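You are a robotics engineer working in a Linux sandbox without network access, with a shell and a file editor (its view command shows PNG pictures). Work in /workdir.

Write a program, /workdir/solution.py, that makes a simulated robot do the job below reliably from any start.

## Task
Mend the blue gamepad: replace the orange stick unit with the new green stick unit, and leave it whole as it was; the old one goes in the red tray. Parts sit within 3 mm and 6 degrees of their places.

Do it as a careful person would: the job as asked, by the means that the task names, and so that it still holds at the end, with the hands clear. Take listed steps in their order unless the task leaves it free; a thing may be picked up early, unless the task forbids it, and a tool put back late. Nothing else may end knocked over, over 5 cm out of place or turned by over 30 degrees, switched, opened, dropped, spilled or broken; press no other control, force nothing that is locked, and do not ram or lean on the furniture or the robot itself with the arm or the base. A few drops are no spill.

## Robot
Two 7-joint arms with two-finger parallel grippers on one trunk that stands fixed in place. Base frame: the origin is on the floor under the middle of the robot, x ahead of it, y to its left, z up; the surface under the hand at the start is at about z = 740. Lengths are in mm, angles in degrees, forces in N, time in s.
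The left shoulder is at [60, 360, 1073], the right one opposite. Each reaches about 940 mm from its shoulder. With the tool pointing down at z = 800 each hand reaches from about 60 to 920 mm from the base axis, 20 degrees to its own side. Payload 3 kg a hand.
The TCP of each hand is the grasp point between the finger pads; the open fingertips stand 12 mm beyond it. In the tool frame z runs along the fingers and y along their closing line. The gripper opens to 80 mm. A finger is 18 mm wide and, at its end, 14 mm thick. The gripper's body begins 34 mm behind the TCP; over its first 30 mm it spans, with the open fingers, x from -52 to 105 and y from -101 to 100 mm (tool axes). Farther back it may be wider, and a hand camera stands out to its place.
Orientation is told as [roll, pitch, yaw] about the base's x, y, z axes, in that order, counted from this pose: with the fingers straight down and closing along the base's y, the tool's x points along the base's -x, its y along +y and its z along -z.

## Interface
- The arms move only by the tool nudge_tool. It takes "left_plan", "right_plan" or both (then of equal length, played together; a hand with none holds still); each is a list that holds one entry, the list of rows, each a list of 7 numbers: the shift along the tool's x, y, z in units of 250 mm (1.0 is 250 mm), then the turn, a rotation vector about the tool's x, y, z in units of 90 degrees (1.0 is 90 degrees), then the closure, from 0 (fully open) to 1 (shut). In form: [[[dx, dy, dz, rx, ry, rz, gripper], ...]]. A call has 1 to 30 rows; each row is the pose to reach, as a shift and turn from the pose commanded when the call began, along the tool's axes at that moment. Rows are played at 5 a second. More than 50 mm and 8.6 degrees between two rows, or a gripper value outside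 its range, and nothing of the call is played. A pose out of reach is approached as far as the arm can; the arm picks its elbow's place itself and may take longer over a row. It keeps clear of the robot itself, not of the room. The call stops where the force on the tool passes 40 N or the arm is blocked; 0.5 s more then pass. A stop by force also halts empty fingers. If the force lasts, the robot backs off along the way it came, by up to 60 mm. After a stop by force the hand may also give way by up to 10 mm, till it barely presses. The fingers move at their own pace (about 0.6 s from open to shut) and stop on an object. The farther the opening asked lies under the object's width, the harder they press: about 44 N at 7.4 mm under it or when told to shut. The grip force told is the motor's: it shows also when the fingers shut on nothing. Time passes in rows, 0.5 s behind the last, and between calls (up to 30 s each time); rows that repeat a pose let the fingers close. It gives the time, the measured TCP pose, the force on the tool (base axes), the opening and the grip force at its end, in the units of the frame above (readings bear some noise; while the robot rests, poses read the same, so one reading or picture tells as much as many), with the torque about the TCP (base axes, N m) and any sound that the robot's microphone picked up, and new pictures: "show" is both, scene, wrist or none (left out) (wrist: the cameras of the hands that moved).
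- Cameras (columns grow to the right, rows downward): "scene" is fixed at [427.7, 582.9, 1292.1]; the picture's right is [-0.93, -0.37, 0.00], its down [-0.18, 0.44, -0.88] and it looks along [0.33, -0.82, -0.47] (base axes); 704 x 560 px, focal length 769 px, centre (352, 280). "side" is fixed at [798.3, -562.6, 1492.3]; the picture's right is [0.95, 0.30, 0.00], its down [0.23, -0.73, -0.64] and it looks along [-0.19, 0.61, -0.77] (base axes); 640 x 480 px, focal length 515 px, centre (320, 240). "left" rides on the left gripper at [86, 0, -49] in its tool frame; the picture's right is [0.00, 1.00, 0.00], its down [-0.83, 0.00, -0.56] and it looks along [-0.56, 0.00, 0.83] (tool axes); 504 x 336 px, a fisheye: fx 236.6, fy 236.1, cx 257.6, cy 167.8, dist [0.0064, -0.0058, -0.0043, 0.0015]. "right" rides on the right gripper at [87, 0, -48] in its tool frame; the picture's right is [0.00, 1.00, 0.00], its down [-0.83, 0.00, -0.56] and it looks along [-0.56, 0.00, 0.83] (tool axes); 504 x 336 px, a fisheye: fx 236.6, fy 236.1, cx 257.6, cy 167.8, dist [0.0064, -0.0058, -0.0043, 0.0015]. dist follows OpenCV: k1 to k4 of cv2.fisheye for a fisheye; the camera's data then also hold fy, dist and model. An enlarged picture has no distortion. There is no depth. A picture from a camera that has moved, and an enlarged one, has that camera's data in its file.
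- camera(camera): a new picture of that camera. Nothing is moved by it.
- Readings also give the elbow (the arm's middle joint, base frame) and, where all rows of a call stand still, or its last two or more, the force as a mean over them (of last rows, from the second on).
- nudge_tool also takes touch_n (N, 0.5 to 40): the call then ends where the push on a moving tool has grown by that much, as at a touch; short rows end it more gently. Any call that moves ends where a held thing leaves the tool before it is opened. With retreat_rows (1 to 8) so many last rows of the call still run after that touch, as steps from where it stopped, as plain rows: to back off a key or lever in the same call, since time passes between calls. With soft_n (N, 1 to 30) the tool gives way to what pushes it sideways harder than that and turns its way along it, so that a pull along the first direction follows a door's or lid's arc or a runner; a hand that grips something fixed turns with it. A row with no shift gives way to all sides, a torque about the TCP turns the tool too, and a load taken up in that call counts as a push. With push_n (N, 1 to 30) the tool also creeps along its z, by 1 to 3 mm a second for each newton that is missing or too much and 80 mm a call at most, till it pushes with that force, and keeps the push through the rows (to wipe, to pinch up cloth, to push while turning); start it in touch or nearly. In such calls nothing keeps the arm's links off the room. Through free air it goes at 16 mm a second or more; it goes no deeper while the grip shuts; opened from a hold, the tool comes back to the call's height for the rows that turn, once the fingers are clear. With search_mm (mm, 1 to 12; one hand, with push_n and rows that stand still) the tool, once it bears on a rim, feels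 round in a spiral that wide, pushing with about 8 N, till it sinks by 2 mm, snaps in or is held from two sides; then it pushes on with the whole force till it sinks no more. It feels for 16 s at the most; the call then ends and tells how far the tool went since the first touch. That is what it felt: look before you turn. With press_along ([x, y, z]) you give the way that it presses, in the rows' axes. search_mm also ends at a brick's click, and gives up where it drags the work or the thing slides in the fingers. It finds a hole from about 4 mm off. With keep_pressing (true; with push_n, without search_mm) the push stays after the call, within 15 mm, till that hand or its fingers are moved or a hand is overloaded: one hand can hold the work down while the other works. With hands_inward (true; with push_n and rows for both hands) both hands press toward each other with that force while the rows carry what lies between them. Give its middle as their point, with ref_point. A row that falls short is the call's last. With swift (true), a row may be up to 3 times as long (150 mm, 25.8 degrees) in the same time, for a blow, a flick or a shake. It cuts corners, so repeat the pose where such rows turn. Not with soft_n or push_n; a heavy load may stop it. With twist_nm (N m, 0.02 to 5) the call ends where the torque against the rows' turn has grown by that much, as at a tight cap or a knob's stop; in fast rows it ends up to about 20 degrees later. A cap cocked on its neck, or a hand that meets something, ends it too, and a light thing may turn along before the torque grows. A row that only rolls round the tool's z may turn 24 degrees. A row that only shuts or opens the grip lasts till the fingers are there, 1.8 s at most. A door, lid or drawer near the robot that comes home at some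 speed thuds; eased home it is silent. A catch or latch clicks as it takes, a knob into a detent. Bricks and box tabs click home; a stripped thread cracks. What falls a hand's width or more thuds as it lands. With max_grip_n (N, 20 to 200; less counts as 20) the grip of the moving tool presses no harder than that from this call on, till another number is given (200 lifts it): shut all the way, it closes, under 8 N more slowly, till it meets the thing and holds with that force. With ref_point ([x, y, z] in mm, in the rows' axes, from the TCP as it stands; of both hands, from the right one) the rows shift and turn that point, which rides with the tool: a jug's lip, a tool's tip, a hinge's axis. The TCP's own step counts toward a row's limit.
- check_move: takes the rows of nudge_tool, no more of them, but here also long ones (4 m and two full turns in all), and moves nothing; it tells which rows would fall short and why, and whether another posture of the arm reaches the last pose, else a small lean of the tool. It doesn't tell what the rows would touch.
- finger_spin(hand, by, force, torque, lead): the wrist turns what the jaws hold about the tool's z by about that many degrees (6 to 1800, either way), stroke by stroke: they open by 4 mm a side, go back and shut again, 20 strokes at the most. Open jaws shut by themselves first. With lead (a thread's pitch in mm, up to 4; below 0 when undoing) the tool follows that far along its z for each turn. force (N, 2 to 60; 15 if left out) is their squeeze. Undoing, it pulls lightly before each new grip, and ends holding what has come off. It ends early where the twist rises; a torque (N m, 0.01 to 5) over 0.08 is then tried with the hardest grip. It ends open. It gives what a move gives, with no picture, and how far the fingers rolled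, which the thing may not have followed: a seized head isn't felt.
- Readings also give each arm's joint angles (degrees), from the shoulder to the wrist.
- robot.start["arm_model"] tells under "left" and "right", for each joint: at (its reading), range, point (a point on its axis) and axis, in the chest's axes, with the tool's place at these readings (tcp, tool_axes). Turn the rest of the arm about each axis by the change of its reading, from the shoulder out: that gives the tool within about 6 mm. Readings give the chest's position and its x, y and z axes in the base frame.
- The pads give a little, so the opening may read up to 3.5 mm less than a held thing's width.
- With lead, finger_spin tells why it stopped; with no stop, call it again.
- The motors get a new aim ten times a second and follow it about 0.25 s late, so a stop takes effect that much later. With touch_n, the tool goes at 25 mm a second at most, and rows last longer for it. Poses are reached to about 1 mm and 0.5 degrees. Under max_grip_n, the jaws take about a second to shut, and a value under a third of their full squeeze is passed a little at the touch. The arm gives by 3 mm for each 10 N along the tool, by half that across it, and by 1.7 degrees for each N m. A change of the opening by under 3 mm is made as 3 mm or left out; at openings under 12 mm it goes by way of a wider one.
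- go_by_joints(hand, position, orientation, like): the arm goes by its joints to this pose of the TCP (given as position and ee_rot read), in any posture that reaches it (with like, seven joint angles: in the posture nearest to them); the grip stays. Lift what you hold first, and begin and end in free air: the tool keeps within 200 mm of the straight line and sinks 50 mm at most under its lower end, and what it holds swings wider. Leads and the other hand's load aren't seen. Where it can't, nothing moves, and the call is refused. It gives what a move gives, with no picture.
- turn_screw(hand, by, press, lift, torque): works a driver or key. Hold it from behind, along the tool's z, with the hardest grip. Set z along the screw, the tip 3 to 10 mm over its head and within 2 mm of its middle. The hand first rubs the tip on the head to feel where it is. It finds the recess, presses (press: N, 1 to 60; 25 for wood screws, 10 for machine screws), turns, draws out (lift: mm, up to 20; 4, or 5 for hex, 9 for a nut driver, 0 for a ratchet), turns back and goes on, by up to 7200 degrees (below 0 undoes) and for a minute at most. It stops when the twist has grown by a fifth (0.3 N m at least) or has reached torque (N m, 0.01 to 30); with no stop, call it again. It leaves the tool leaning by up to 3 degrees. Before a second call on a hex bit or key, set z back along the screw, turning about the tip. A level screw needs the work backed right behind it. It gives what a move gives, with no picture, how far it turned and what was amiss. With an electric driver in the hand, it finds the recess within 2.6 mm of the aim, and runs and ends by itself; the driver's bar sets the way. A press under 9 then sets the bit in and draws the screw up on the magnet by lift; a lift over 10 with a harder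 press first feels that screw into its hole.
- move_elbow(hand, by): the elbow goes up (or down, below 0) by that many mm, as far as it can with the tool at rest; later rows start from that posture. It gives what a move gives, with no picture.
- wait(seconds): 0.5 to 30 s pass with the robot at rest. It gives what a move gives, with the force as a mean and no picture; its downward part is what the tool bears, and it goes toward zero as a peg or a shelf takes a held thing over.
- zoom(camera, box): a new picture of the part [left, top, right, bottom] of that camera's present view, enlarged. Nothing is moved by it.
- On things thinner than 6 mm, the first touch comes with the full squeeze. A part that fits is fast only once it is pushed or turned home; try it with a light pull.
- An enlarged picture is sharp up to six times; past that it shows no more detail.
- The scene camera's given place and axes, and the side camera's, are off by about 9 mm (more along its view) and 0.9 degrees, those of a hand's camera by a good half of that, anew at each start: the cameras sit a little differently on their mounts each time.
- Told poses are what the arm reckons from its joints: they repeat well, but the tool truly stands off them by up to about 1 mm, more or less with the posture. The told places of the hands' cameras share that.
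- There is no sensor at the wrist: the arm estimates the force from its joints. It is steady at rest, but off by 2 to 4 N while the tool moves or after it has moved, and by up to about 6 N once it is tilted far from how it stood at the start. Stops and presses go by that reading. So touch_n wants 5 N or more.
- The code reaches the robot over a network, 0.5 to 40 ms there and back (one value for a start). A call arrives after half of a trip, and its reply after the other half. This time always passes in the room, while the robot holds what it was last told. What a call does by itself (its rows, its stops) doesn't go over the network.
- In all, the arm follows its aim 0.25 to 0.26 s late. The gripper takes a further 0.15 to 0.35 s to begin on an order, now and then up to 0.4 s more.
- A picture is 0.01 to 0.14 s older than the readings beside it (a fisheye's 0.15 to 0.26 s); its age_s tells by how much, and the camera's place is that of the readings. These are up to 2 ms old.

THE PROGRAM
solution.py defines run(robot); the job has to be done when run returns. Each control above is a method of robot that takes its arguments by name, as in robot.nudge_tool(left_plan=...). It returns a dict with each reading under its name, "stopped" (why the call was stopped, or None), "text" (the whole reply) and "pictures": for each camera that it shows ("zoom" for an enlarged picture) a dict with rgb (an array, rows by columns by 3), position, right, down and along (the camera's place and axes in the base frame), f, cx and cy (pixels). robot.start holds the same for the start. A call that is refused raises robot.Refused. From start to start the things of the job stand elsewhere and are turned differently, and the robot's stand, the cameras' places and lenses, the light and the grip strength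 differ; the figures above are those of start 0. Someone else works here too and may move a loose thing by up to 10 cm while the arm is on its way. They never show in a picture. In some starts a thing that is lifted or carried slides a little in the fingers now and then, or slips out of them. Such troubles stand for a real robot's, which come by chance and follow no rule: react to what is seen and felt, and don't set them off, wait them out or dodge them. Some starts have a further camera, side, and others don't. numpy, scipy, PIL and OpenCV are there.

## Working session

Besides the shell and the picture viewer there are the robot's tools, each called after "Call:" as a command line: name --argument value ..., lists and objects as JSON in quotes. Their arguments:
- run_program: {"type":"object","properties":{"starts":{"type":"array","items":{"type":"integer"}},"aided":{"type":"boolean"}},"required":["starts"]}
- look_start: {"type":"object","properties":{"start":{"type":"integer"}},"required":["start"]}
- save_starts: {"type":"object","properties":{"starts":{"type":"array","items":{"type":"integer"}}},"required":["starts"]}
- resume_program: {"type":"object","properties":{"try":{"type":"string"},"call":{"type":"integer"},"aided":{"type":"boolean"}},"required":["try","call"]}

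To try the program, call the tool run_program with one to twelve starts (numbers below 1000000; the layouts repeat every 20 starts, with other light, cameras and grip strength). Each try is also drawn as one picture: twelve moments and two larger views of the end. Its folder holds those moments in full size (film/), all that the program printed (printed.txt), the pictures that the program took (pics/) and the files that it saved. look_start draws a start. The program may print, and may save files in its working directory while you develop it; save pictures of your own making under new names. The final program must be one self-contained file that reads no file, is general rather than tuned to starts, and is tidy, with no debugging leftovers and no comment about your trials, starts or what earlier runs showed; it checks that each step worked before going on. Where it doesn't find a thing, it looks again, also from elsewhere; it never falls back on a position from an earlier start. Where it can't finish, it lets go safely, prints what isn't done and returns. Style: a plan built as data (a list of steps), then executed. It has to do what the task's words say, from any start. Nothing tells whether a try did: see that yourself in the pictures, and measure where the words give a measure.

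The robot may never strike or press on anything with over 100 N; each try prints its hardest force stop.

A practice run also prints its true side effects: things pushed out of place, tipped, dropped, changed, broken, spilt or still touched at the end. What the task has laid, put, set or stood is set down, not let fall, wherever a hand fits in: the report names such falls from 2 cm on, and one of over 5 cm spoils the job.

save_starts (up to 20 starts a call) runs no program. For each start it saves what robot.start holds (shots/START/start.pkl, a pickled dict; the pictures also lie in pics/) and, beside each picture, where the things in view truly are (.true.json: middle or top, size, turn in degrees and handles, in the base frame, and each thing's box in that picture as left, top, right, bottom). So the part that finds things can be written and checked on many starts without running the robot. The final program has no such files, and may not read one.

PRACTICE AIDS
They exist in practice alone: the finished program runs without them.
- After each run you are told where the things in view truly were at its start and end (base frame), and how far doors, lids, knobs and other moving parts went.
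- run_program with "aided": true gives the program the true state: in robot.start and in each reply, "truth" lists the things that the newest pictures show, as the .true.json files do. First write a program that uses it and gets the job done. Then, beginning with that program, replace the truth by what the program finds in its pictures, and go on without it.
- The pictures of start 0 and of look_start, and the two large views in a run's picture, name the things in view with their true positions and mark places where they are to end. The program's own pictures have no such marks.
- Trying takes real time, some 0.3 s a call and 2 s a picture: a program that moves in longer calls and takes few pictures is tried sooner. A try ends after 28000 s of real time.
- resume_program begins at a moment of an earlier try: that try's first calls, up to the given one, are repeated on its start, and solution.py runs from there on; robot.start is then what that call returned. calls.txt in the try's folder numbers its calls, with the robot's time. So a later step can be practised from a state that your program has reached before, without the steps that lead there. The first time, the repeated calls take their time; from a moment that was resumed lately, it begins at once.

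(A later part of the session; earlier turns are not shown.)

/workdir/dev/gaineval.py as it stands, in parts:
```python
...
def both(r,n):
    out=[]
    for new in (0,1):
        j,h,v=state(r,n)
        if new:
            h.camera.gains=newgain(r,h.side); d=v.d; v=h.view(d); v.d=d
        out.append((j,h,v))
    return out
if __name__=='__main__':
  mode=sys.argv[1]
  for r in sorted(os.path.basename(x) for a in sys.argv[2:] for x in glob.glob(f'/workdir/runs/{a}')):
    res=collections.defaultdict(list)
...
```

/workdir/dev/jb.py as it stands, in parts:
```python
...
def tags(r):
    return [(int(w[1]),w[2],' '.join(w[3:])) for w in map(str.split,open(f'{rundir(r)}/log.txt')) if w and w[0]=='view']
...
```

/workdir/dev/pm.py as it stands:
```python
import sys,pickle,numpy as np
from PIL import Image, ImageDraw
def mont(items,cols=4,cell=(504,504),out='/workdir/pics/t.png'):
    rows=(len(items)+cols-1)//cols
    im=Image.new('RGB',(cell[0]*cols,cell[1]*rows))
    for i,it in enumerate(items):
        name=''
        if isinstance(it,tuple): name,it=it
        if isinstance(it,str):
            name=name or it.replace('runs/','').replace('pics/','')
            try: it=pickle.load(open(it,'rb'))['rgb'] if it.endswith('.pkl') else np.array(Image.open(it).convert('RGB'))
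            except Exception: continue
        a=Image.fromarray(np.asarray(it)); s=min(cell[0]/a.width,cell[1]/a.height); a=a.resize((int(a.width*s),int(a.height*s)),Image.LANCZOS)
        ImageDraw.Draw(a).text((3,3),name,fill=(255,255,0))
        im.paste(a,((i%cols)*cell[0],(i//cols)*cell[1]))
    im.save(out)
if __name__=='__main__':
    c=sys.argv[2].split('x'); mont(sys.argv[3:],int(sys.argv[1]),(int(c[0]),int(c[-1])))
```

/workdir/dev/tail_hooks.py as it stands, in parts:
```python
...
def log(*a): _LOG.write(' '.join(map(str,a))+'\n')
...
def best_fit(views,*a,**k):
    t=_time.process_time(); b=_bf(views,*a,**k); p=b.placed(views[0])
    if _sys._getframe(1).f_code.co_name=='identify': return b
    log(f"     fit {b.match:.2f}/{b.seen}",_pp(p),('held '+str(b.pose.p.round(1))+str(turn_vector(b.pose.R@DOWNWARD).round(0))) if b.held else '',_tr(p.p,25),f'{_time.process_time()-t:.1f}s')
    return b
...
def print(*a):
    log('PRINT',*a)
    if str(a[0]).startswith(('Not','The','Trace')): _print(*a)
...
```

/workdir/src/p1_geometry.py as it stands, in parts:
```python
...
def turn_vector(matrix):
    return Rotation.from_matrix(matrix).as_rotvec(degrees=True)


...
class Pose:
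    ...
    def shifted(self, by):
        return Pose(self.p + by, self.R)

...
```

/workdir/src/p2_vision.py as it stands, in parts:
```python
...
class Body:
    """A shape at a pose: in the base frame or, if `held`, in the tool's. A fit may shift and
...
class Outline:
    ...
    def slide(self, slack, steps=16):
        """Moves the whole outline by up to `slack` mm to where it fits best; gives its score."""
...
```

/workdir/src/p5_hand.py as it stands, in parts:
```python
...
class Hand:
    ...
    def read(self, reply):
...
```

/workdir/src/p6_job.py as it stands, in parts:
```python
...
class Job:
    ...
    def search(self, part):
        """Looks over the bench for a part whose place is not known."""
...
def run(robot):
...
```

```bash
cd /workdir && sed -n '/===== left thumb grip board/,+42p' runs/036_start21/log.txt | cut -c1-210; tail -25 runs/036_start21/log.txt | cut -c1-200
```

```text
===== left thumb grip board
#199 t131 r 9 [ 626.9 -132.2  820.9] y90p0 err [0.6 0.2 0.3] 0.2 F [0 1 0] E [ 284 -281 1297] o 36.1 g 0.1  
  view 23 right see_gamepad<line_up
     fit 0.94/620 [ 630.  -150.2  748.4] y-0.1 t0.0
#203 t133 r 1 [ 627.1 -132.5  816.2] y90p0 err [-0.2  0.5 -0.2] 0.2 F [0 0 3] E [ 286 -281 1295] o 36.1 g 0.0  
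#204 t134 r 4 [ 627.1 -132.5  796.7] y90p0 err [-0.3 -0.1  0.3] 0.2 F [0 0 3] E [ 293 -274 1285] o 36.1 g 0.0 touch_n=8 
#205 t136 r 1 [ 627.  -132.5  796.8] y90p0 err [-0.3 -0.2  0.3] 0.4 F [ 1 -1  3] E [ 293 -274 1285] o 18.9 g 2.5 max_grip_n=45 
@@@@@ drop left thumb grip at [ 627. -132.  806.] open 19.9
#209 t141 r 1 [ 627.1 -132.5  808.7] y90p0 err [ 0.1  0.  -0.7] 0.2 F [ 1  0 -1] E [ 288 -276 1291] o 19.9 g 8.1  
#210 t142 r 3 [ 627.1 -132.5  832.7] y90p0 err [ 0.1 -0.1 -0.4] 0.2 F [ 0  0 -2] E [ 278 -280 1303] o 19.9 g 8.4  
  view 24 right see_load:left_thumb_grip<take
     fit 0.00/60 [ 627.1 -133.9  831.7] y0.2 t1.7 held [1.3 0.1 0.5][ 1.  1. 90.] black[626,-132,813]y-90t2 0.1s
#215 t146 r 10 [ 636.5 -276.1  776.8] y90p-0 err [-0.7 -0.3  0.4] 0.4 F [3 0 1] E [ 304 -330 1288] o 19.9 g 8.1  
  view 25 right see_load:left_thumb_grip<put
     fit 0.02/61 [ 635.8 -276.1  776.9] y-0.1 t0.2 held [-0.2 -0.   0.4][-0. -0. 90.] black[635,-276,758]y-91t2 0.1s
#219 t148 r 1 [ 636.5 -276.1  773.8] y90p-0 err [-0.7 -0.3  0.1] 0.4 F [2 0 2] E [ 305 -329 1286] o 19.9 g 7.4  
#220 t149 r 3 [ 636.5 -276.1  763.3] y90p-0 err [-0.2 -0.1 10.5] 0.4 F [1 0 2] E [ 306 -329 1286] o 19.9 g 8.0 touch_n=7 ['stopped in row 2 (right hand): touch']
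!!!!! the left thumb grip did not go down into its place
PRINT Hitch: the left thumb grip did not go down into its place
#223 t153 r 3 [ 636.3 -276.2  789.8] y90p0 err [-0.1  0.2 -0.4] 0.5 F [ 2 -1 -1] E [ 298 -331 1295] o 19.9 g 8.3  
#225 t157 r 14 [ 590.  -150.2  998.4] y0p0 err [-1.  -0.3  0.4] 0.2 F [0 0 1] E [ 175 -309 1374] o 19.9 g 7.9  
  view 26 right lookouts<<genexpr>
     fit 0.93/240 [ 650.6 -148.6  747.9] y-0.0 t0.0
#228 t161 r 9 [ 621.2 -149.8  852.9] y-0p0 err [-0.6 -0.6 -0. ] 0.2 F [0 0 0] E [ 257 -272 1318] o 19.9 g 8.0  
  view 27 right see_gamepad<visit_gamepad
     fit 0.95/635 [ 629.8 -149.6  747.8] y-0.1 t0.0
===== left thumb grip board
#233 t166 r 15 [ 634.5 -274.8  776.8] y90p-0 err [ 0.7 -0.2 -0.1] 0.4 F [ 0 -1  1] E [ 306 -349 1287] o 19.9 g 8.1  
  view 28 right see_load:left_thumb_grip<put
     fit 0.00/61 [ 635.2 -274.7  776.4] y0.0 t0.4 held [-0.2  0.   0.4][ 0.  0. 90.] black[634,-274,757]y-90t2 0.1s
#237 t168 r 1 [ 634.5 -274.8  773.8] y90p-0 err [0.7 0.1 0.5] 0.4 F [0 0 2] E [ 307 -349 1286] o 19.9 g 7.5  
#238 t169 r 3 [ 634.5 -274.8  763.3] y90p-0 err [ 0.7 -0.  10.1] 0.4 F [ 0 -1  1] E [ 308 -349 1285] o 19.9 g 10.7 touch_n=7 ['stopped in row 2 (right hand): touch']
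!!!!! the left thumb grip did not go down into its place
PRINT Hitch: the left thumb grip did not go down into its place
#241 t172 r 3 [ 635.2 -274.8  789.4] y90p0 err [ 0.1 -0.1 -0.1] 0.5 F [ 1  0 -1] E [ 300 -350 1294] o 19.9 g 10.3  
#243 t177 r 14 [ 589.8 -149.6  997.8] y0p0 err [-0.5  0.1  0.3] 0.4 F [0 0 0] E [ 179 -314 1373] o 19.9 g 10.5  
  view 29 right lookouts<<genexpr>
     fit 0.94/240 [ 650.2 -149.4  747.9] y-0.0 t0.0
#246 t181 r 9 [ 620.9 -150.2  852.9] y-0p0 err [-0.3 -0.3 -0.3] 0.4 F [0 0 3] E [ 263 -287 1319] o 19.9 g 10.6  
  view 30 right see_gamepad<visit_gamepad
     fit 0.95/635 [ 629.9 -149.9  747.9] y-0.1 t0.0
===== left thumb grip board
#251 t186 r 15 [ 634.1 -275.5  776.8] y90p-0 err [-0.5  0.1  0.5] 0.4 F [ 2 -1  1] E [ 308 -371 1285] o 19.9 g 10.5  
===== left thumb grip board
#269 t206 r 14 [ 634.3 -275.5  776.8] y90p-0 err [ 0.   0.  -0.3] 0.6 F [ 0 -1  1] E [ 310 -388 1281] o 19.9 g 10.5  
  view 34 right see_load:left_thumb_grip<put
     fit 0.48/62 [ 634.3 -282.9  775.3] y0.2 t2.7 held [ 7.6 -0.   1.3][ 2.  2. 90.] black[633,-275,759]y-90t0 0.1s
#273 t208 r 1 [ 634.3 -275.5  773.8] y90p-0 err [ 0.   0.1 -0.1] 0.3 F [ 0 -1  2] E [ 311 -388 1280] o 19.9 g 10.5  
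#274 t209 r 3 [ 634.3 -275.5  763.3] y90p-0 err [0.1 0.3 8.6] 0.3 F [-1  0  3] E [ 312 -388 1279] o 19.9 g 10.2 touch_n=7 ['stopped in row 3 (right hand): touch']
!!!!! the left thumb grip did not go down into its place
PRINT Hitch: the left thumb grip did not go down into its place
#277 t212 r 3 [ 634.4 -275.2  787.9] y90p0 err [-0.1 -0.6 -0.4] 0.5 F [2 0 1] E [ 304 -390 1288] o 19.9 g 10.2  
#279 t217 r 14 [ 590.1 -149.6  997.9] y0p0 err [-0.1 -0.9  0.5] 0.4 F [ 0 -2  1] E [ 180 -317 1374] o 19.9 g 10.2  
  view 35 right lookouts<<genexpr>
     fit 0.94/240 [ 650.4 -149.5  747.9] y-0.1 t0.0
#282 t221 r 9 [ 620.7 -150.2  852.9] y-0p0 err [0.6 0.  0.5] 0.3 F [-1  0  2] E [ 265 -293 1318] o 19.9 g 10.3  
  view 36 right see_gamepad<visit_gamepad
     fit 0.96/636 [ 630.  -149.8  748. ] y-0.0 t0.0
===== left thumb grip board
#287 t226 r 15 [ 634.2 -275.6  776.8] y90p-0 err [-0.2 -0.7 -0.3] 0.4 F [2 0 4] E [ 309 -378 1284] o 19.9 g 10.7  
  view 37 right see_load:left_thumb_grip<put
     fit 0.42/62 [ 633.9 -283.6  775.4] y-0.2 t2.8 held [ 7.4 -0.   1.2][ 2.  2. 90.] black[633,-276,759]y-91t0 0.1s
#291 t228 r 1 [ 634.2 -275.6  773.8] y90p-0 err [ 0.1 -0.4 -0.2] 0.1 F [1 0 4] E [ 310 -378 1282] o 19.9 g 10.3  
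#292 t229 r 3 [ 634.2 -275.6  763.3] y90p-0 err [ 0.1 -0.2  8.3] 0.1 F [2 0 3] E [ 311 -378 1281] o 19.9 g 10.1 touch_n=7 ['stopped in row 3 (right hand): touch']
!!!!! the left thumb grip did not go down into its place
PRINT Hitch: the left thumb grip did not go down into its place
#295 t233 r 3 [ 634.3 -275.8  787.6] y90p0 err [ 0.1  0.1 -0.2] 0.0 F [1 1 0] E [ 304 -378 1290] o 19.9 g 10.5  
#297 t238 r 15 [ 590.  -149.8  998. ] y0p0 err [ 0.3 -0.3  0.9] 0.2 F [0 0 0] E [ 177 -308 1374] o 19.9 g 10.5  
  view 38 right lookouts<<genexpr>
     fit 0.92/240 [ 650.8 -148.9  747.9] y-0.1 t0.0
#300 t241 r 9 [ 621.1 -149.6  852.9] y-0p0 err [ 0.3 -0.1 -0.4] 0.3 F [0 1 2] E [ 258 -273 1318] o 19.9 g 10.4  
  view 39 right see_gamepad<visit_gamepad
     fit 0.95/634 [ 630.  -149.5  747.8] y-0.1 t0.0
===== left thumb grip board
#305 t247 r 14 [ 634.6 -275.   776.8] y90p-0 err [ 0.   0.7 -0.1] 0.1 F [0 1 3] E [ 306 -351 1287] o 19.9 g 10.7  
  view 40 right see_load:left_thumb_grip<put
     fit 0.54/61 [ 634.6 -281.7  775.3] y0.1 t1.4 held [ 7.3 -0.   1.3][ 1.  1. 90.] black[634,-274,759]y-90t0 0.1s
#309 t249 r 1 [ 634.6 -275.   773.8] y90p-0 err [0.3 0.5 0.6] 0.1 F [0 0 2] E [ 308 -350 1286] o 19.9 g 10.2  
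#310 t250 r 3 [ 634.6 -275.   763.3] y90p-0 err [0.2 0.5 8.1] 0.1 F [0 1 2] E [ 309 -350 1284] o 19.9 g 10.1 touch_n=7 ['stopped in row 3 (right hand): touch']
!!!!! the left thumb grip did not go down into its place
PRINT Hitch: the left thumb grip did not go down into its place
#313 t253 r 3 [ 634.8 -274.5  787.4] y90p-0 err [-0.3 -1.2 -0.3] 0.0 F [ 1 -1 -1] E [ 301 -352 1293] o 19.9 g 10.5  
#315 t258 r 14 [ 590.  -149.5  997.8] y0p0 err [-0.3  0.  -0.1] 0.3 F [1 0 2] E [ 179 -314 1374] o 19.9 g 10.6  
  view 41 right lookouts<<genexpr>
     fit 0.92/240 [ 650.8 -149.   747.9] y-0.1 t0.0
#318 t261 r 9 [ 621.3 -149.8  852.9] y-0p0 err [-0.2 -0.1  0.1] 0.2 F [2 0 1] E [ 263 -287 1318] o 19.7 g 10.2  
===== left thumb grip board
#323 t267 r 15 [ 634.6 -275.1  776.8] y90p-0 err [-0.2  0.2 -0.2] 0.1 F [ 0 -1  2] E [ 308 -372 1285] o 19.9 g 10.3  
  view 43 right see_load:left_thumb_grip<put
     fit 0.62/61 [ 634.4 -282.1  775.6] y0.2 t0.6 held [7.1 0.  1.3][ 0.  0. 90.] black[633,-274,760]y-90t0 0.1s
#327 t269 r 3 [ 634.7 -267.9  774.8] y90p-1 err [-0.5  0.5 -0.2] 0.3 F [0 0 2] E [ 310 -371 1283] o 19.9 g 10.4  
#328 t270 r 3 [ 634.7 -267.9  764.3] y90p-1 err [-0.5  0.3  7. ] 0.3 F [0 1 3] E [ 312 -370 1281] o 19.9 g 10.7 touch_n=7 ['stopped in row 3 (right hand): touch']
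!!!!! the left thumb grip did not go down into its place
PRINT Hitch: the left thumb grip did not go down into its place
#331 t274 r 3 [ 634.2 -267.6  787.3] y90p-0 err [ 0.3  0.  -0.2] 0.0 F [1 0 0] E [ 304 -371 1290] o 19.9 g 10.6  
#333 t278 r 15 [ 590.3 -149.6  997.8] y0p0 err [ 0.7 -1.   0.3] 0.5 F [1 1 2] E [ 182 -321 1373] o 19.9 g 10.7  
  view 44 right lookouts<<genexpr>
     fit 0.93/240 [ 650.5 -149.2  747.9] y-0.1 t0.0
#336 t282 r 9 [ 621.  -150.   852.9] y-0p0 err [ 0.2 -0.9  0.8] 0.2 F [0 0 1] E [ 268 -304 1318] o 19.7 g 11.0  
  view 45 right see_gamepad<visit_gamepad
     fit 0.94/636 [ 630.1 -149.8  747.9] y-0.1 t0.0
===== left thumb grip board
#341 t287 r 15 [ 634.4 -268.1  777.8] y90p-1 err [-0.3  0.5  0. ] 0.5 F [ 1 -1  1] E [ 310 -390 1281] o 19.9 g 10.4  
  view 46 right see_load:left_thumb_grip<put
     fit 0.64/61 [ 633.9 -274.8  776.5] y-0.2 t2.3 held [7.2 0.1 1.3][-1. -1. 90.] black[633,-267,761]y-91t0 0.1s
#345 t289 r 1 [ 634.5 -267.9  774.6] y90p2 err [ 0.4 -0.4  0.1] 0.4 F [1 1 3] E [ 312 -382 1280] o 19.9 g 10.3  
#346 t290 r 3 [ 634.5 -267.9  764.1] y90p2 err [ 0.6 -0.4  6.9] 0.4 F [2 1 3] E [ 314 -382 1278] o 19.9 g 11.2 touch_n=7 ['stopped in row 3 (right hand): touch']
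!!!!! the left thumb grip did not go down into its place
PRINT Hitch: the left thumb grip did not go down into its place
#349 t294 r 3 [ 635.1 -268.3  787. ] y90p2 err [-0.7  0.5  0.3] 0.6 F [1 0 0] E [ 306 -383 1287] o 19.9 g 10.4  
Traceback (most recent call last):
  File "solution.py", line 1461, in run
    try: _run(_SPY[0])
         ~~~~^^^^^^^^^
  File "solution.py", line 1375, in run
    job.give_up()
    ~~~~~~~~~~~^^
  File "solution.py", line 1324, in give_up
    self.put(hand, 'board')
    ~~~~~~~~^^^^^^^^^^^^^^^
  File "solution.py", line 1207, in put
    hover = self.placement(hand, where).shifted(lift * UP)
            ~~~~~~~~~~~~~~^^^^^^^^^^^^^
  File "solution.py", line 1127, in placement
    goal = next(self.placements(hand, where), None)
  File "solution.py", line 1104, in placements
    places = [part.on(self.bare_place(part, berth)) for berth in (part.berth, *SPARE_BERTHS)]
                      ~~~~~~~~~~~~~~~^^^^^^^^^^^^^
  File "solution.py", line 794, in bare_place
  File "solution.py", line 1375, in run
    job.give_up()
    ~~~~~~~~~~~^^
  File "solution.py", line 1324, in give_up
    self.put(hand, 'board')
    ~~~~~~~~^^^^^^^^^^^^^^^
  File "solution.py", line 1207, in put
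    hover = self.placement(hand, where).shifted(lift * UP)
            ~~~~~~~~~~~~~~^^^^^^^^^^^^^
  File "solution.py", line 1127, in placement
    goal = next(self.placements(hand, where), None)
  File "solution.py", line 1104, in placements
    places = [part.on(self.bare_place(part, berth)) for berth in (part.berth, *SPARE_BERTHS)]
                      ~~~~~~~~~~~~~~~^^^^^^^^^^^^^
  File "solution.py", line 794, in bare_place
    spot = bare_spot(self.overview, self.board, self.gamepad @ [*berth, 0], part.room, taken)
  File "solution.py", line 533, in bare_spot
    clearance = 2 * cv2.distanceTransform(cv2.medianBlur(colour_at(view, 'board', points), 3), cv2.DIST_L2, 5)
                                                         ~~~~~~~~~^^^^^^^^^^^^^^^^^^^^^^^
  File "solution.py", line 473, in colour_at
    pixels = view.project(points)
             ^^^^^^^^^^^^
AttributeError: 'NoneType' object has no attribute 'project'
```

```bash
cd /workdir && python3 dev/jb.py 4 400 036_start21= 22 23 24 25 28 r26 r27 46
```

```text
the left thumb grip has slipped out of the fingers
the left thumb grip has slipped out of the fingers
the left thumb grip has slipped out of the fingers
the left thumb grip has slipped out of the fingers
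```

View /workdir/pics/t.png

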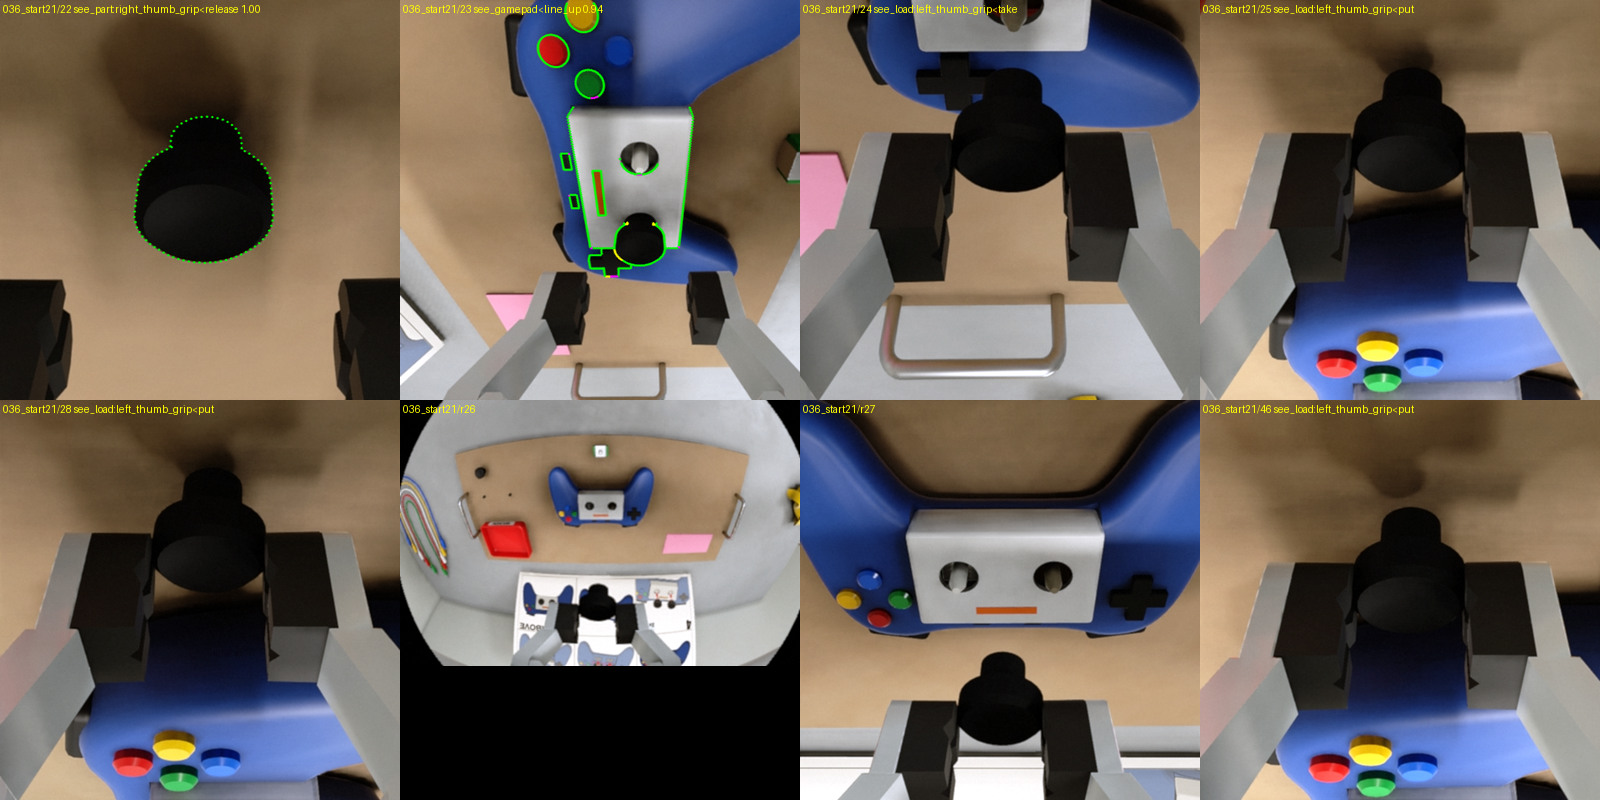

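```bash
cd /workdir && python3 - <<'EOF'
import glob,re,collections,numpy as np
rows=[]
for f in sorted(glob.glob('runs/0[23]*/log.txt')):
    L=open(f).read().split('\n'); run=f.split('/')[1]; prev={}
    if int(run[:3])<24: continue
    drop=False
    for i,l in enumerate(L):
        if l.startswith('====='): drop=False
        if '@@@@@ drop' in l: drop=True
        m=re.match(r'  view (\d+) (\w+) see_load:(\w+)<(\w+)',l)
        if m and i+1<len(L):
            g=re.search(r'fit ([\d.]+)/(\d+).*held \[([^\]]*)\]\[([^\]]*)\]',L[i+1])
            if not g: continue
            p=np.array(g.group(3).split(),float); r=np.array(g.group(4).split(),float); match=float(g.group(1))
            key=m.group(3)
            if m.group(4)=='take': prev[key]=(p,r)
            d=p-prev[key][0] if key in prev else p*0; dr=r-prev[key][1] if key in prev else r*0
            if not drop and (match<0.65 or np.abs(d).max()>1.2 or np.abs(dr[:2]).max()>4.5): print(run,m.group(1),key,m.group(4),match,p,r,'d',d.round(1),dr)
            rows.append(run)
print(len(rows),len(set(rows)))
EOF
grep -h "left the tool" runs/0[23]*/log.txt | cut -c1-130 | head -20; grep -c "left the tool" runs/0[23]*/log.txt | grep -v ":0"
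```

```text
025_start22 13 new_unit put 0.93 [-1.8 -0.2  1.4] [-1. 11.  8.] d [-1.2 -0.1  1. ] [-1.  1.  8.]
025_start29 20 right_thumb_grip take 0.57 [-0.1 -0.   0.4] [ 1.  1. 90.] d [0. 0. 0.] [0. 0. 0.]
026_start10 57 left_thumb_grip take 0.55 [-0.8  0.   0.4] [ 1.  1. 89.] d [0. 0. 0.] [0. 0. 0.]
026_start22 43 cover put 0.99 [ 0.3 -0.   4.3] [-0. -1. 90.] d [0.2 0.  5.3] [ 0. -1.  0.]
026_start22 47 left_thumb_grip take 0.56 [-1.1  0.1  0.4] [ 1.  1. 90.] d [0. 0. 0.] [0. 0. 0.]
026_start22 55 right_thumb_grip put 0.73 [-1.1  0.   0.7] [-3. -3. 90.] d [-0.3 -0.1 -0.1] [-5. -5.  0.]
026_start9 17 new_unit put 0.99 [-0.1 -0.  -0.3] [  -3.   -0. -180.] d [ 0.1  0.  -0.2] [  -6.    0. -360.]
026_start9 36 old_unit put 0.96 [ 2.3 -0.2 -2.3] [ 0.  1. 10.] d [ 1.3 -0.1 -1.1] [ 0.  0. 10.]
027_start1 65 left_thumb_grip take 0.54 [-0.7 -0.   0.6] [ 1.  1. 90.] d [0. 0. 0.] [0. 0. 0.]
027_start1 76 left_thumb_grip take 0.42 [ 8.4  0.1 12.6] [  86. -125.  -25.] d [0. 0. 0.] [0. 0. 0.]
027_start1 77 left_thumb_grip put 0.58 [ 7.9  0.3 12.8] [  86. -126.  -24.] d [-0.5  0.2  0.2] [ 0. -1.  1.]
027_start1 81 left_thumb_grip take 0.59 [4.7 0.1 2.2] [-72.  -0. 165.] d [0. 0. 0.] [0. 0. 0.]
027_start1 82 left_thumb_grip put 0.64 [4.8 0.1 2.2] [-72.  -0. 165.] d [0.1 0.  0. ] [0. 0. 0.]
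027_start7 23 right_thumb_grip put 0.52 [ 6.3 -0.   1.1] [ 6.  6. 90.] d [ 0. -0.  0.] [0. 0. 0.]
027_start7 49 new_unit put 1.0 [0.6 0.  8.8] [-93.   0. 154.] d [-1.3  0.   1.3] [-184.   -1.  308.]
027_start7 65 left_thumb_grip put 0.52 [6.7 0.  1.2] [ 7.  7. 90.] d [7.9 0.  2.1] [6. 6. 0.]
029_start0 58 new_unit put 0.99 [-0.1 -0.1  4.4] [  1.   0. 179.] d [ 0.5 -0.2  4.1] [  3.   0. 359.]
029_start0 87 left_thumb_grip take 0.54 [-0.7 -0.1  0.2] [ 1.  1. 90.] d [0. 0. 0.] [0. 0. 0.]
029_start0 100 left_thumb_grip take 0.62 [-1.8  0.3  0.1] [-3. -3. 87.] d [0. 0. 0.] [0. 0. 0.]
029_start0 102 left_thumb_grip put 0.64 [-2.   0.5  0.1] [-3. -3. 87.] d [-0.2  0.2  0. ] [0. 0. 0.]
029_start12 93 old_unit put 0.75 [ 3.2 -0.1 -1.5] [-0. -2. -8.] d [-1.6  0.1  0.2] [ 0. -1.  0.]
029_start12 216 right_thumb_grip take 0.63 [6.2 0.  1.5] [-42.  -1. 173.] d [0. 0. 0.] [0. 0. 0.]
029_start12 217 right_thumb_grip put 0.63 [6.2 0.  1.4] [-39.  -1. 174.] d [ 0.   0.  -0.1] [3. 0. 1.]
029_start15 24 new_unit take 0.64 [5.5 0.4 3.7] [ -8.  16. -39.] d [0. 0. 0.] [0. 0. 0.]
029_start15 26 new_unit put 0.82 [2.1 0.2 7.2] [ -9.  20. -42.] d [-3.4 -0.2  3.5] [-1.  4. -3.]
029_start15 35 left_thumb_grip put 0.62 [3.7 0.  0.7] [ 1.  1. 90.] d [0. 0. 0.] [0. 0. 0.]
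029_start3 34 left_thumb_grip put 0.39 [ 5.8 -0.   0.6] [ 5.  5. 90.] d [ 0. -0.  0.] [0. 0. 0.]
029_start3 35 left_thumb_grip put 0.45 [ 4.3 -0.   0.4] [ 1.  1. 90.] d [ 0. -0.  0.] [0. 0. 0.]
029_start3 106 left_thumb_grip put 0.11 [ 4.4 -0.   0.4] [ 4.  4. 90.] d [ 0. -0.  0.] [0. 0. 0.]
029_start3 111 right_thumb_grip put 0.49 [4.6 0.  0.9] [ 1.  1. 90.] d [4.8 0.1 1. ] [1. 1. 0.]
030_start40 53 left_thumb_grip take 0.64 [-0.8  0.1  0.5] [ 1.  1. 89.] d [0. 0. 0.] [0. 0. 0.]
030_start41 22 right_thumb_grip take 0.53 [-0.5 -0.   0.2] [ 1.  1. 90.] d [0. 0. 0.] [0. 0. 0.]
030_start41 59 right_thumb_grip take 0.64 [-1.3  0.1  0.4] [ 2.  2. 90.] d [0. 0. 0.] [0. 0. 0.]
030_start43 22 right_thumb_grip take 0.64 [-0.5  0.   0.1] [ 0.  0. 90.] d [0. 0. 0.] [0. 0. 0.]
030_start43 53 left_thumb_grip take 0.58 [-1.   0.1  0.5] [ 1.  1. 90.] d [0. 0. 0.] [0. 0. 0.]
030_start44 22 right_thumb_grip take 0.56 [-0.2 -0.  -0.2] [-1. -1. 90.] d [0. 0. 0.] [0. 0. 0.]
030_start44 49 cover put 0.99 [ 0.4 -0.   2.6] [-0. -0. 90.] d [0.2 0.1 2.9] [-0. -0.  0.]
030_start44 54 left_thumb_grip put 0.55 [ 6.7 -0.   0.8] [ 9.  9. 90.] d [6.9 0.  0.9] [9. 9. 0.]
030_start44 65 right_thumb_grip put 0.69 [-1.3  0.   0. ] [-3. -5. 70.] d [-0.5 -0.1 -0.2] [-4. -6.  0.]
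030_start46 53 left_thumb_grip take 0.62 [-0.5  0.  -0.2] [ 2.  2. 90.] d [0. 0. 0.] [0. 0. 0.]
030_start49 19 new_unit put 0.96 [-0.7 -0.1 -0.1] [  -3.   -0. -180.] d [ 0.1  0.  -0.1] [  -5.   -0. -360.]
031_start18 26 cover put 0.9 [-0.9 -0.3  2.1] [12. 12. 89.] d [-1.7 -0.2  0.8] [0. 0. 0.]
031_start31 39 cover take 0.39 [  0.3  -0.5 -11. ] [-1. -2. 90.] d [0. 0. 0.] [0. 0. 0.]
031_start31 40 cover put 0.46 [  0.3  -0.5 -11. ] [-2. -2. 90.] d [0. 0. 0.] [-1.  0.  0.]
032_start11 18 new_unit put 1.0 [-0.4  0.1 -0.2] [  3.   0. 180.] d [ 0.3  0.  -0.1] [  6.   0. 360.]
032_start4 69 left_thumb_grip take 0.64 [-0.3  0.   0.3] [ 1.  1. 90.] d [0. 0. 0.] [0. 0. 0.]
033_start11 70 left_thumb_grip take 0.55 [0.1 0.  0.6] [ 1.  1. 90.] d [0. 0. 0.] [0. 0. 0.]
033_start13 13 new_unit put 0.99 [-0.7 -0.1 -0.6] [  -3.   -0. -180.] d [ 0.1  0.  -0.3] [  -5.    0. -360.]
033_start13 16 right_thumb_grip take 0.6 [-1.  -0.1  0.1] [-0. -0. 90.] d [0. 0. 0.] [0. 0. 0.]
033_start5 26 cover put 0.92 [-1.7 -0.2  2.2] [12. 12. 89.] d [-1.8 -0.1  0.9] [ 0.  0. -1.]
036_start16 70 left_thumb_grip put 0.61 [ 0.1 -0.5 -0.4] [-3. -3. 90.] d [ 0.2 -0.1  0. ] [0. 0. 0.]
036_start16 90 old_unit put 0.96 [-1.1  0.   0.2] [ 0.  1. -0.] d [-1.3  0.   0.2] [ 0.  2. -0.]
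036_start19 76 left_thumb_grip put 0.62 [-0.8  0.2  0.8] [ -1.   2. -45.] d [-0.3  0.   0. ] [-1.  1.  0.]
036_start21 28 left_thumb_grip put 0.0 [-0.2  0.   0.4] [ 0.  0. 90.] d [-1.5 -0.1 -0.1] [-1. -1.  0.]
036_start21 31 left_thumb_grip put 0.0 [-0.2 -0.   0.4] [ 0.  0. 90.] d [-1.5 -0.1 -0.1] [-1. -1.  0.]
036_start21 34 left_thumb_grip put 0.48 [ 7.6 -0.   1.3] [ 2.  2. 90.] d [ 6.3 -0.1  0.8] [1. 1. 0.]
036_start21 37 left_thumb_grip put 0.42 [ 7.4 -0.   1.2] [ 2.  2. 90.] d [ 6.1 -0.1  0.7] [1. 1. 0.]
036_start21 40 left_thumb_grip put 0.54 [ 7.3 -0.   1.3] [ 1.  1. 90.] d [ 6.  -0.1  0.8] [0. 0. 0.]
036_start21 43 left_thumb_grip put 0.62 [7.1 0.  1.3] [ 0.  0. 90.] d [ 5.8 -0.1  0.8] [-1. -1.  0.]
036_start21 46 left_thumb_grip put 0.64 [7.2 0.1 1.3] [-1. -1. 90.] d [5.9 0.  0.8] [-2. -2.  0.]
747 41
#232 t283 r [ 684.4 -226.7  762.6] err [-0.1 -0.1 -0.1] 0.4 F [2 0 0] o 18.1 g 4.2 max_grip_n=45 ['stopped in row 3 (right hand): 
#231 t273 r [ 635.9 -126.   763.3] err [ 0.2 -0.1 -0.2] 0.1 F [0 0 4] o 17.8 g 5.6 max_grip_n=45 ['stopped in row 2 (right hand): 
#266 t311 r [ 565.7 -215.8  763.6] err [0.1 0.  0.2] 0.1 F [ 0 -1  4] o 17.9 g 4.9 max_grip_n=45 ['stopped in row 2 (right hand): 
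#231 t276 r [633.9 -74.7 762.7] err [-0.1 -0.1 -0. ] 0.3 F [0 0 1] o 18.4 g 4.4 max_grip_n=45 ['stopped in row 3 (right hand): the
#127 t161 r [ 559.3 -234.5  826.9] err [12.7 13.3  6.7] 1.7 F [1 0 7] o 0.0 g 18.9  ['stopped in row 4 (right hand): the held thin
#50 t59 l [642.3  48.9 826.8] err [18.3 41.6  0.3] 6.7 F [-1  2  0] o 0.0 g 26.0  ['stopped in row 5 (left hand): the held thing l
#208 t273 r [ 627.8 -179.5  763.1] err [-0.1  0.   0.3] 0.1 F [-2  1  3] o 17.9 g 5.3 max_grip_n=45 ['stopped in row 2 (right hand
#267 t317 r [ 565.3 -265.   764.3] err [-0.   0.3  0.2] 0.5 F [-1  1  1] o 17.6 g 5.2 max_grip_n=45 ['stopped in row 3 (right hand
#281 t311 r 1 [ 613.  -114.   763.5] y90p0 err [-0.1 -0.1  0.5] 0.2 F [ 0  0 -1] o 18.1 g 3.8 max_grip_n=45 ['stopped in row 4 (ri
#290 t293 r 1 [735.2 -75.8 763.6] y90p0 err [ 0.1 -0.3  0.3] 0.1 F [1 0 1] o 18.2 g 4.7 max_grip_n=45 ['stopped in row 4 (right ha
#106 t86 r 12 [ 614.3 -264.7  774.5] y90p0 err [ 9.  27.8  7.6] 0.2 F [-3  0  0] o 17.8 g 0.1  ['stopped in row 10 (right hand): t
#442 t538 r 1 [566.1  -2.5 762.5] y90p-20 err [-0.1  0.7  0.5] 0.4 F [-2  0  4] o 17.4 g 5.4 max_grip_n=45 ['stopped in row 3 (rig
#471 t762 r 1 [ 684.1 -176.1  763. ] y90p-0 err [0.1 0.1 0.2] 0.1 F [-2  0  0] o 18.2 g 4.2 max_grip_n=45 ['stopped in row 2 (righ
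#574 t1222 r 1 [ 633.1 -203.2  762.6] y90p-0 err [-0.2  0.1  0.5] 0.1 F [ 1 -2  1] o 18.4 g 3.3 max_grip_n=45 ['stopped in row 3 (
#822 t1670 r 1 [ 560.8 -313.5  763. ] y90p0 err [0.3 0.  0.1] 0.5 F [ 0 -1  0] o 18.4 g 4.0 max_grip_n=45 ['stops so far: 1, the h
#990 t1972 r 1 [ 556.1 -312.6  763.5] y89p-0 err [0.3 0.  0.1] 0.2 F [ 0 -1  1] o 18.1 g 4.4 max_grip_n=45 ['stops so far: 2, the 
#1056 t2068 r 1 [ 624.1 -121.   796.2] y79p-32 err [-0.2  0.2  0.3] 0.2 F [ 0 -1  4] o 13.8 g 20.2 max_grip_n=45 ['stops so far: 2
#472 t912 r 1 [ 692.7 -101.5  762.9] y90p-0 err [-0.3  0.2 -0.1] 0.1 F [-1 -1  1] o 18.1 g 3.9 max_grip_n=45 ['stopped in row 2 (r
#366 t319 r 1 [ 633.7 -276.7  763.4] y90p-0 err [ 0.1 -0.2  0.1] 0.1 F [1 1 3] o 17.6 g 5.0 max_grip_n=45 ['stopped in row 3 (righ
#403 t358 r 1 [ 564.4 -364.6  763.5] y90p-0 err [ 0.2 -0.3  0.3] 0.3 F [2 0 1] o 17.6 g 4.7 max_grip_n=45 ['stopped in row 3 (righ
runs/020_start24/log.txt:1
runs/020_start25/log.txt:2
runs/020_start26/log.txt:1
runs/020_start27/log.txt:1
runs/020_start29/log.txt:1
runs/020_start35/log.txt:1
runs/020_start36/log.txt:1
runs/026_start22/log.txt:1
runs/026_start9/log.txt:1
runs/027_start0/log.txt:1
runs/027_start1/log.txt:1
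runs/029_start0/log.txt:1
runs/029_start12/log.txt:4
runs/029_start3/log.txt:1
runs/030_start41/log.txt:2
runs/030_start42/log.txt:1
runs/030_start44/log.txt:3
runs/030_start46/log.txt:1
runs/030_start47/log.txt:1
runs/031_start18/log.txt:2
runs/031_start31/log.txt:1
runs/031_start8/log.txt:1
runs/032_start4/log.txt:2
runs/033_start11/log.txt:1
runs/033_start5/log.txt:1
runs/033_start6/log.txt:1
runs/036_start19/log.txt:2
```

```bash
cd /workdir && cat > dev/slideval.py <<'EOF'
exec(open('/workdir/dev/gaineval.py').read().split("if __name__=='__main__':\n  mode")[0])
def one(r):
    out=[]
    for n,side,tag in tags(r):
        name=tag.split('<')[0].split(':')
        if name[0]!='see_load' or 'thumb' not in name[1]: continue
        j,h,v=both(r,n)[1]; part=j.parts[name[1].replace('_',' ')]
        a=best_fit([v],part.solids,[part.held],part.play,5.,held=True)
        bs=[best_fit([v],part.solids,[part.held.shifted([0,0,dz])],(0.15,0.2,3,0,3,0),0,held=True) for dz in (0,2,4,6,8,10,12)]
        b=max(bs,key=Body.evidence)
        c=best_fit([v],part.solids,[b.pose],(2,0.2,2,0,3,0),0,held=True)
        f=lambda x:(x.match,x.seen,*(x.pose.p-part.held.p)[[0,2]],turn_vector(x.pose.R@part.held.R.T)[1])
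        out.append((r,n,tag.split('<')[1],part.held.p[[0,2]],f(a),f(b),f(c)))
    return out
if __name__=='__main__':
    from multiprocessing import Pool
    R=sorted(os.path.basename(x) for a in sys.argv[1:] for x in glob.glob(f'/workdir/runs/{a}'))
    with Pool(2) as p: res=sum(p.map(one,R),[])
    pickle.dump(res,open('/tmp/slide.pkl','wb'))
    F=lambda t:'%.2f/%d x%+.1f z%+.1f r%+.0f'%t
    for r,n,k,h,a,b,c in res:
        if b[0]>a[0]+0.06 or a[0]<0.6 or abs(a[2])>1.5 or abs(b[3])>1.5: print(r[1:],n,k,h.round(1),'|',F(a),'|',F(b),'|',F(c))
    for k in('take','put'):
        A=np.array([[x[4],x[5],x[6]] for x in res if x[2]==k]); print(k,len(A),'median',np.median(A,0).round(2).tolist(),'iqr',(np.percentile(A,90,0)-np.percentile(A,10,0)).round(2).tolist())
EOF
OMP_NUM_THREADS=1 timeout 560 python3 dev/slideval.py '027_start7' '029_start3' '030_*' '036_*' '033_*'
```

```text
27_start7 23 put [-0.1  0.5] | 0.47/58 x+6.3 z+0.6 r+7 | 0.88/65 x-0.0 z+9.2 r+1 | 0.93/68 x-1.1 z+10.0 r+0
27_start7 27 put [-1.2 -0.9] | 0.56/57 x-0.1 z+0.0 r+1 | 0.54/57 x-0.0 z-0.1 r+1 | 0.54/57 x-0.3 z+0.1 r+1
27_start7 65 put [-0.4  0.4] | 0.54/61 x+7.0 z+0.8 r+11 | 0.73/66 x-0.0 z+8.9 r+2 | 0.75/65 x-0.6 z+9.3 r+3
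29_start3 34 put [-0.7 -0.2] | 0.36/59 x+6.7 z+0.8 r+5 | 0.66/62 x-0.0 z+6.9 r+1 | 0.74/62 x-1.0 z+7.6 r+2
29_start3 35 put [-0.7 -0.2] | 0.43/56 x+5.1 z+0.6 r+1 | 0.66/61 x-0.0 z+4.6 r+1 | 0.70/60 x-1.1 z+5.4 r+1
29_start3 106 put [ 0.3 -0.1] | 0.12/57 x+4.2 z+0.5 r+5 | 0.76/63 x-0.0 z+7.1 r+2 | 0.80/64 x-1.3 z+8.0 r+1
29_start3 111 put [0.1 0.4] | 0.47/55 x+4.4 z+0.5 r+1 | 0.73/60 x-0.0 z+4.1 r+1 | 0.82/60 x-1.0 z+4.9 r+1
30_start40 53 take [0.3 0.6] | 0.57/58 x-1.0 z-0.1 r+1 | 0.53/58 x-0.0 z-1.0 r+1 | 0.56/59 x-0.9 z-0.2 r+1
30_start41 22 take [0.2 0.2] | 0.52/58 x-0.7 z-0.0 r+1 | 0.45/58 x-0.0 z-0.5 r+2 | 0.46/56 x-0.8 z-0.1 r+2
30_start43 53 take [-0.1  0.6] | 0.54/57 x-0.9 z-0.1 r+2 | 0.53/57 x-0.0 z-0.7 r+1 | 0.52/58 x-0.5 z-0.4 r+2
30_start44 22 take [ 0.3 -0.1] | 0.56/57 x-0.6 z-0.1 r-2 | 0.58/55 x+0.0 z-0.6 r-0 | 0.67/54 x+1.3 z-1.3 r-1
30_start44 54 put [ 0.3 -0.1] | 0.55/60 x+6.4 z+0.9 r+11 | 0.87/60 x-0.0 z+6.2 r+2 | 0.90/61 x-1.4 z+7.3 r+1
30_start44 65 put [-0.8  0.2] | 0.69/55 x-0.4 z-0.1 r-7 | 0.80/56 x-0.0 z-0.0 r-0 | 0.78/54 x+1.7 z-1.7 r-3
33_start11 70 take [1.  0.6] | 0.55/56 x-0.9 z-0.0 r+2 | 0.49/55 x-0.0 z-0.8 r+1 | 0.59/56 x-1.5 z+0.6 r+2
33_start13 16 take [-0.7  0.2] | 0.60/62 x-0.4 z-0.1 r-1 | 0.58/62 x+0.0 z-0.4 r+0 | 0.69/59 x+1.0 z-1.0 r+1
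36_start14 65 take [ 0.7 -0.4] | 0.04/56 x+0.2 z+0.0 r+1 | 0.70/67 x-0.0 z+9.6 r+1 | 0.75/69 x-2.2 z+11.2 r-2
36_start14 67 put [ 0.7 -0.4] | 0.02/56 x+0.1 z+0.0 r-0 | 0.65/71 x-0.0 z+11.1 r-1 | 0.78/73 x-3.0 z+12.1 r+4
36_start19 80 take [0.1 0.5] | 0.49/55 x+4.9 z+0.5 r+4 | 0.72/60 x-0.0 z+5.0 r+3 | 0.72/60 x-1.2 z+5.8 r+3
36_start19 82 put [0.1 0.5] | 0.48/54 x+4.8 z+0.6 r+3 | 0.48/56 x+0.0 z+4.7 r+1 | 0.57/60 x-1.1 z+5.7 r+2
36_start21 24 take [-0.2  0.4] | 0.00/60 x+1.5 z+0.1 r+2 | 0.95/74 x+0.0 z+9.0 r+1 | 0.95/74 x+0.2 z+8.9 r+1
36_start21 25 put [-0.2  0.4] | 0.02/61 x-0.0 z-0.0 r-0 | 1.00/73 x+0.0 z+9.0 r+0 | 1.00/73 x+0.3 z+8.8 r+0
36_start21 28 put [-0.2  0.4] | 0.00/61 x+0.0 z+0.0 r+0 | 1.00/73 x+0.0 z+9.0 r+0 | 1.00/72 x+0.4 z+8.7 r+0
36_start21 31 put [-0.2  0.4] | 0.00/61 x+0.0 z+0.0 r+0 | 0.90/71 x+0.0 z+8.6 r+0 | 0.90/69 x+0.4 z+8.4 r+0
36_start21 34 put [-0.2  0.4] | 0.48/62 x+7.8 z+0.9 r+2 | 0.88/66 x+0.0 z+7.6 r+0 | 0.86/66 x+0.4 z+7.4 r+0
36_start21 37 put [-0.2  0.4] | 0.42/62 x+7.6 z+0.8 r+3 | 0.96/67 x+0.0 z+7.4 r-0 | 0.97/66 x+0.4 z+7.2 r-0
36_start21 40 put [-0.2  0.4] | 0.54/61 x+7.4 z+0.9 r+1 | 0.81/67 x+0.0 z+7.2 r+0 | 0.80/65 x+0.4 z+6.9 r+0
36_start21 43 put [-0.2  0.4] | 0.62/61 x+7.3 z+0.9 r+1 | 0.78/64 x+0.0 z+6.9 r+0 | 0.80/64 x+0.5 z+6.5 r+0
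take 82 median [[0.8, 58.0, -0.39, -0.01, 0.93], [0.76, 58.0, -0.02, -0.27, 0.9], [0.81, 59.0, -0.84, 0.05, 0.74]] iqr [[0.4, 7.0, 1.18, 0.25, 2.42], [0.37, 7.0, 0.05, 0.89, 2.55], [0.35, 6.0, 1.96, 1.36, 2.03]]
put 91 median [[0.84, 59.0, -0.04, 0.03, 0.13], [0.86, 59.0, -0.0, 0.01, 0.09], [0.9, 59.0, -0.26, 0.29, -0.01]] iqr [[0.53, 7.0, 5.0, 0.68, 1.99], [0.34, 9.0, 0.06, 7.17, 1.71], [0.29, 8.0, 1.58, 7.66, 2.06]]
```

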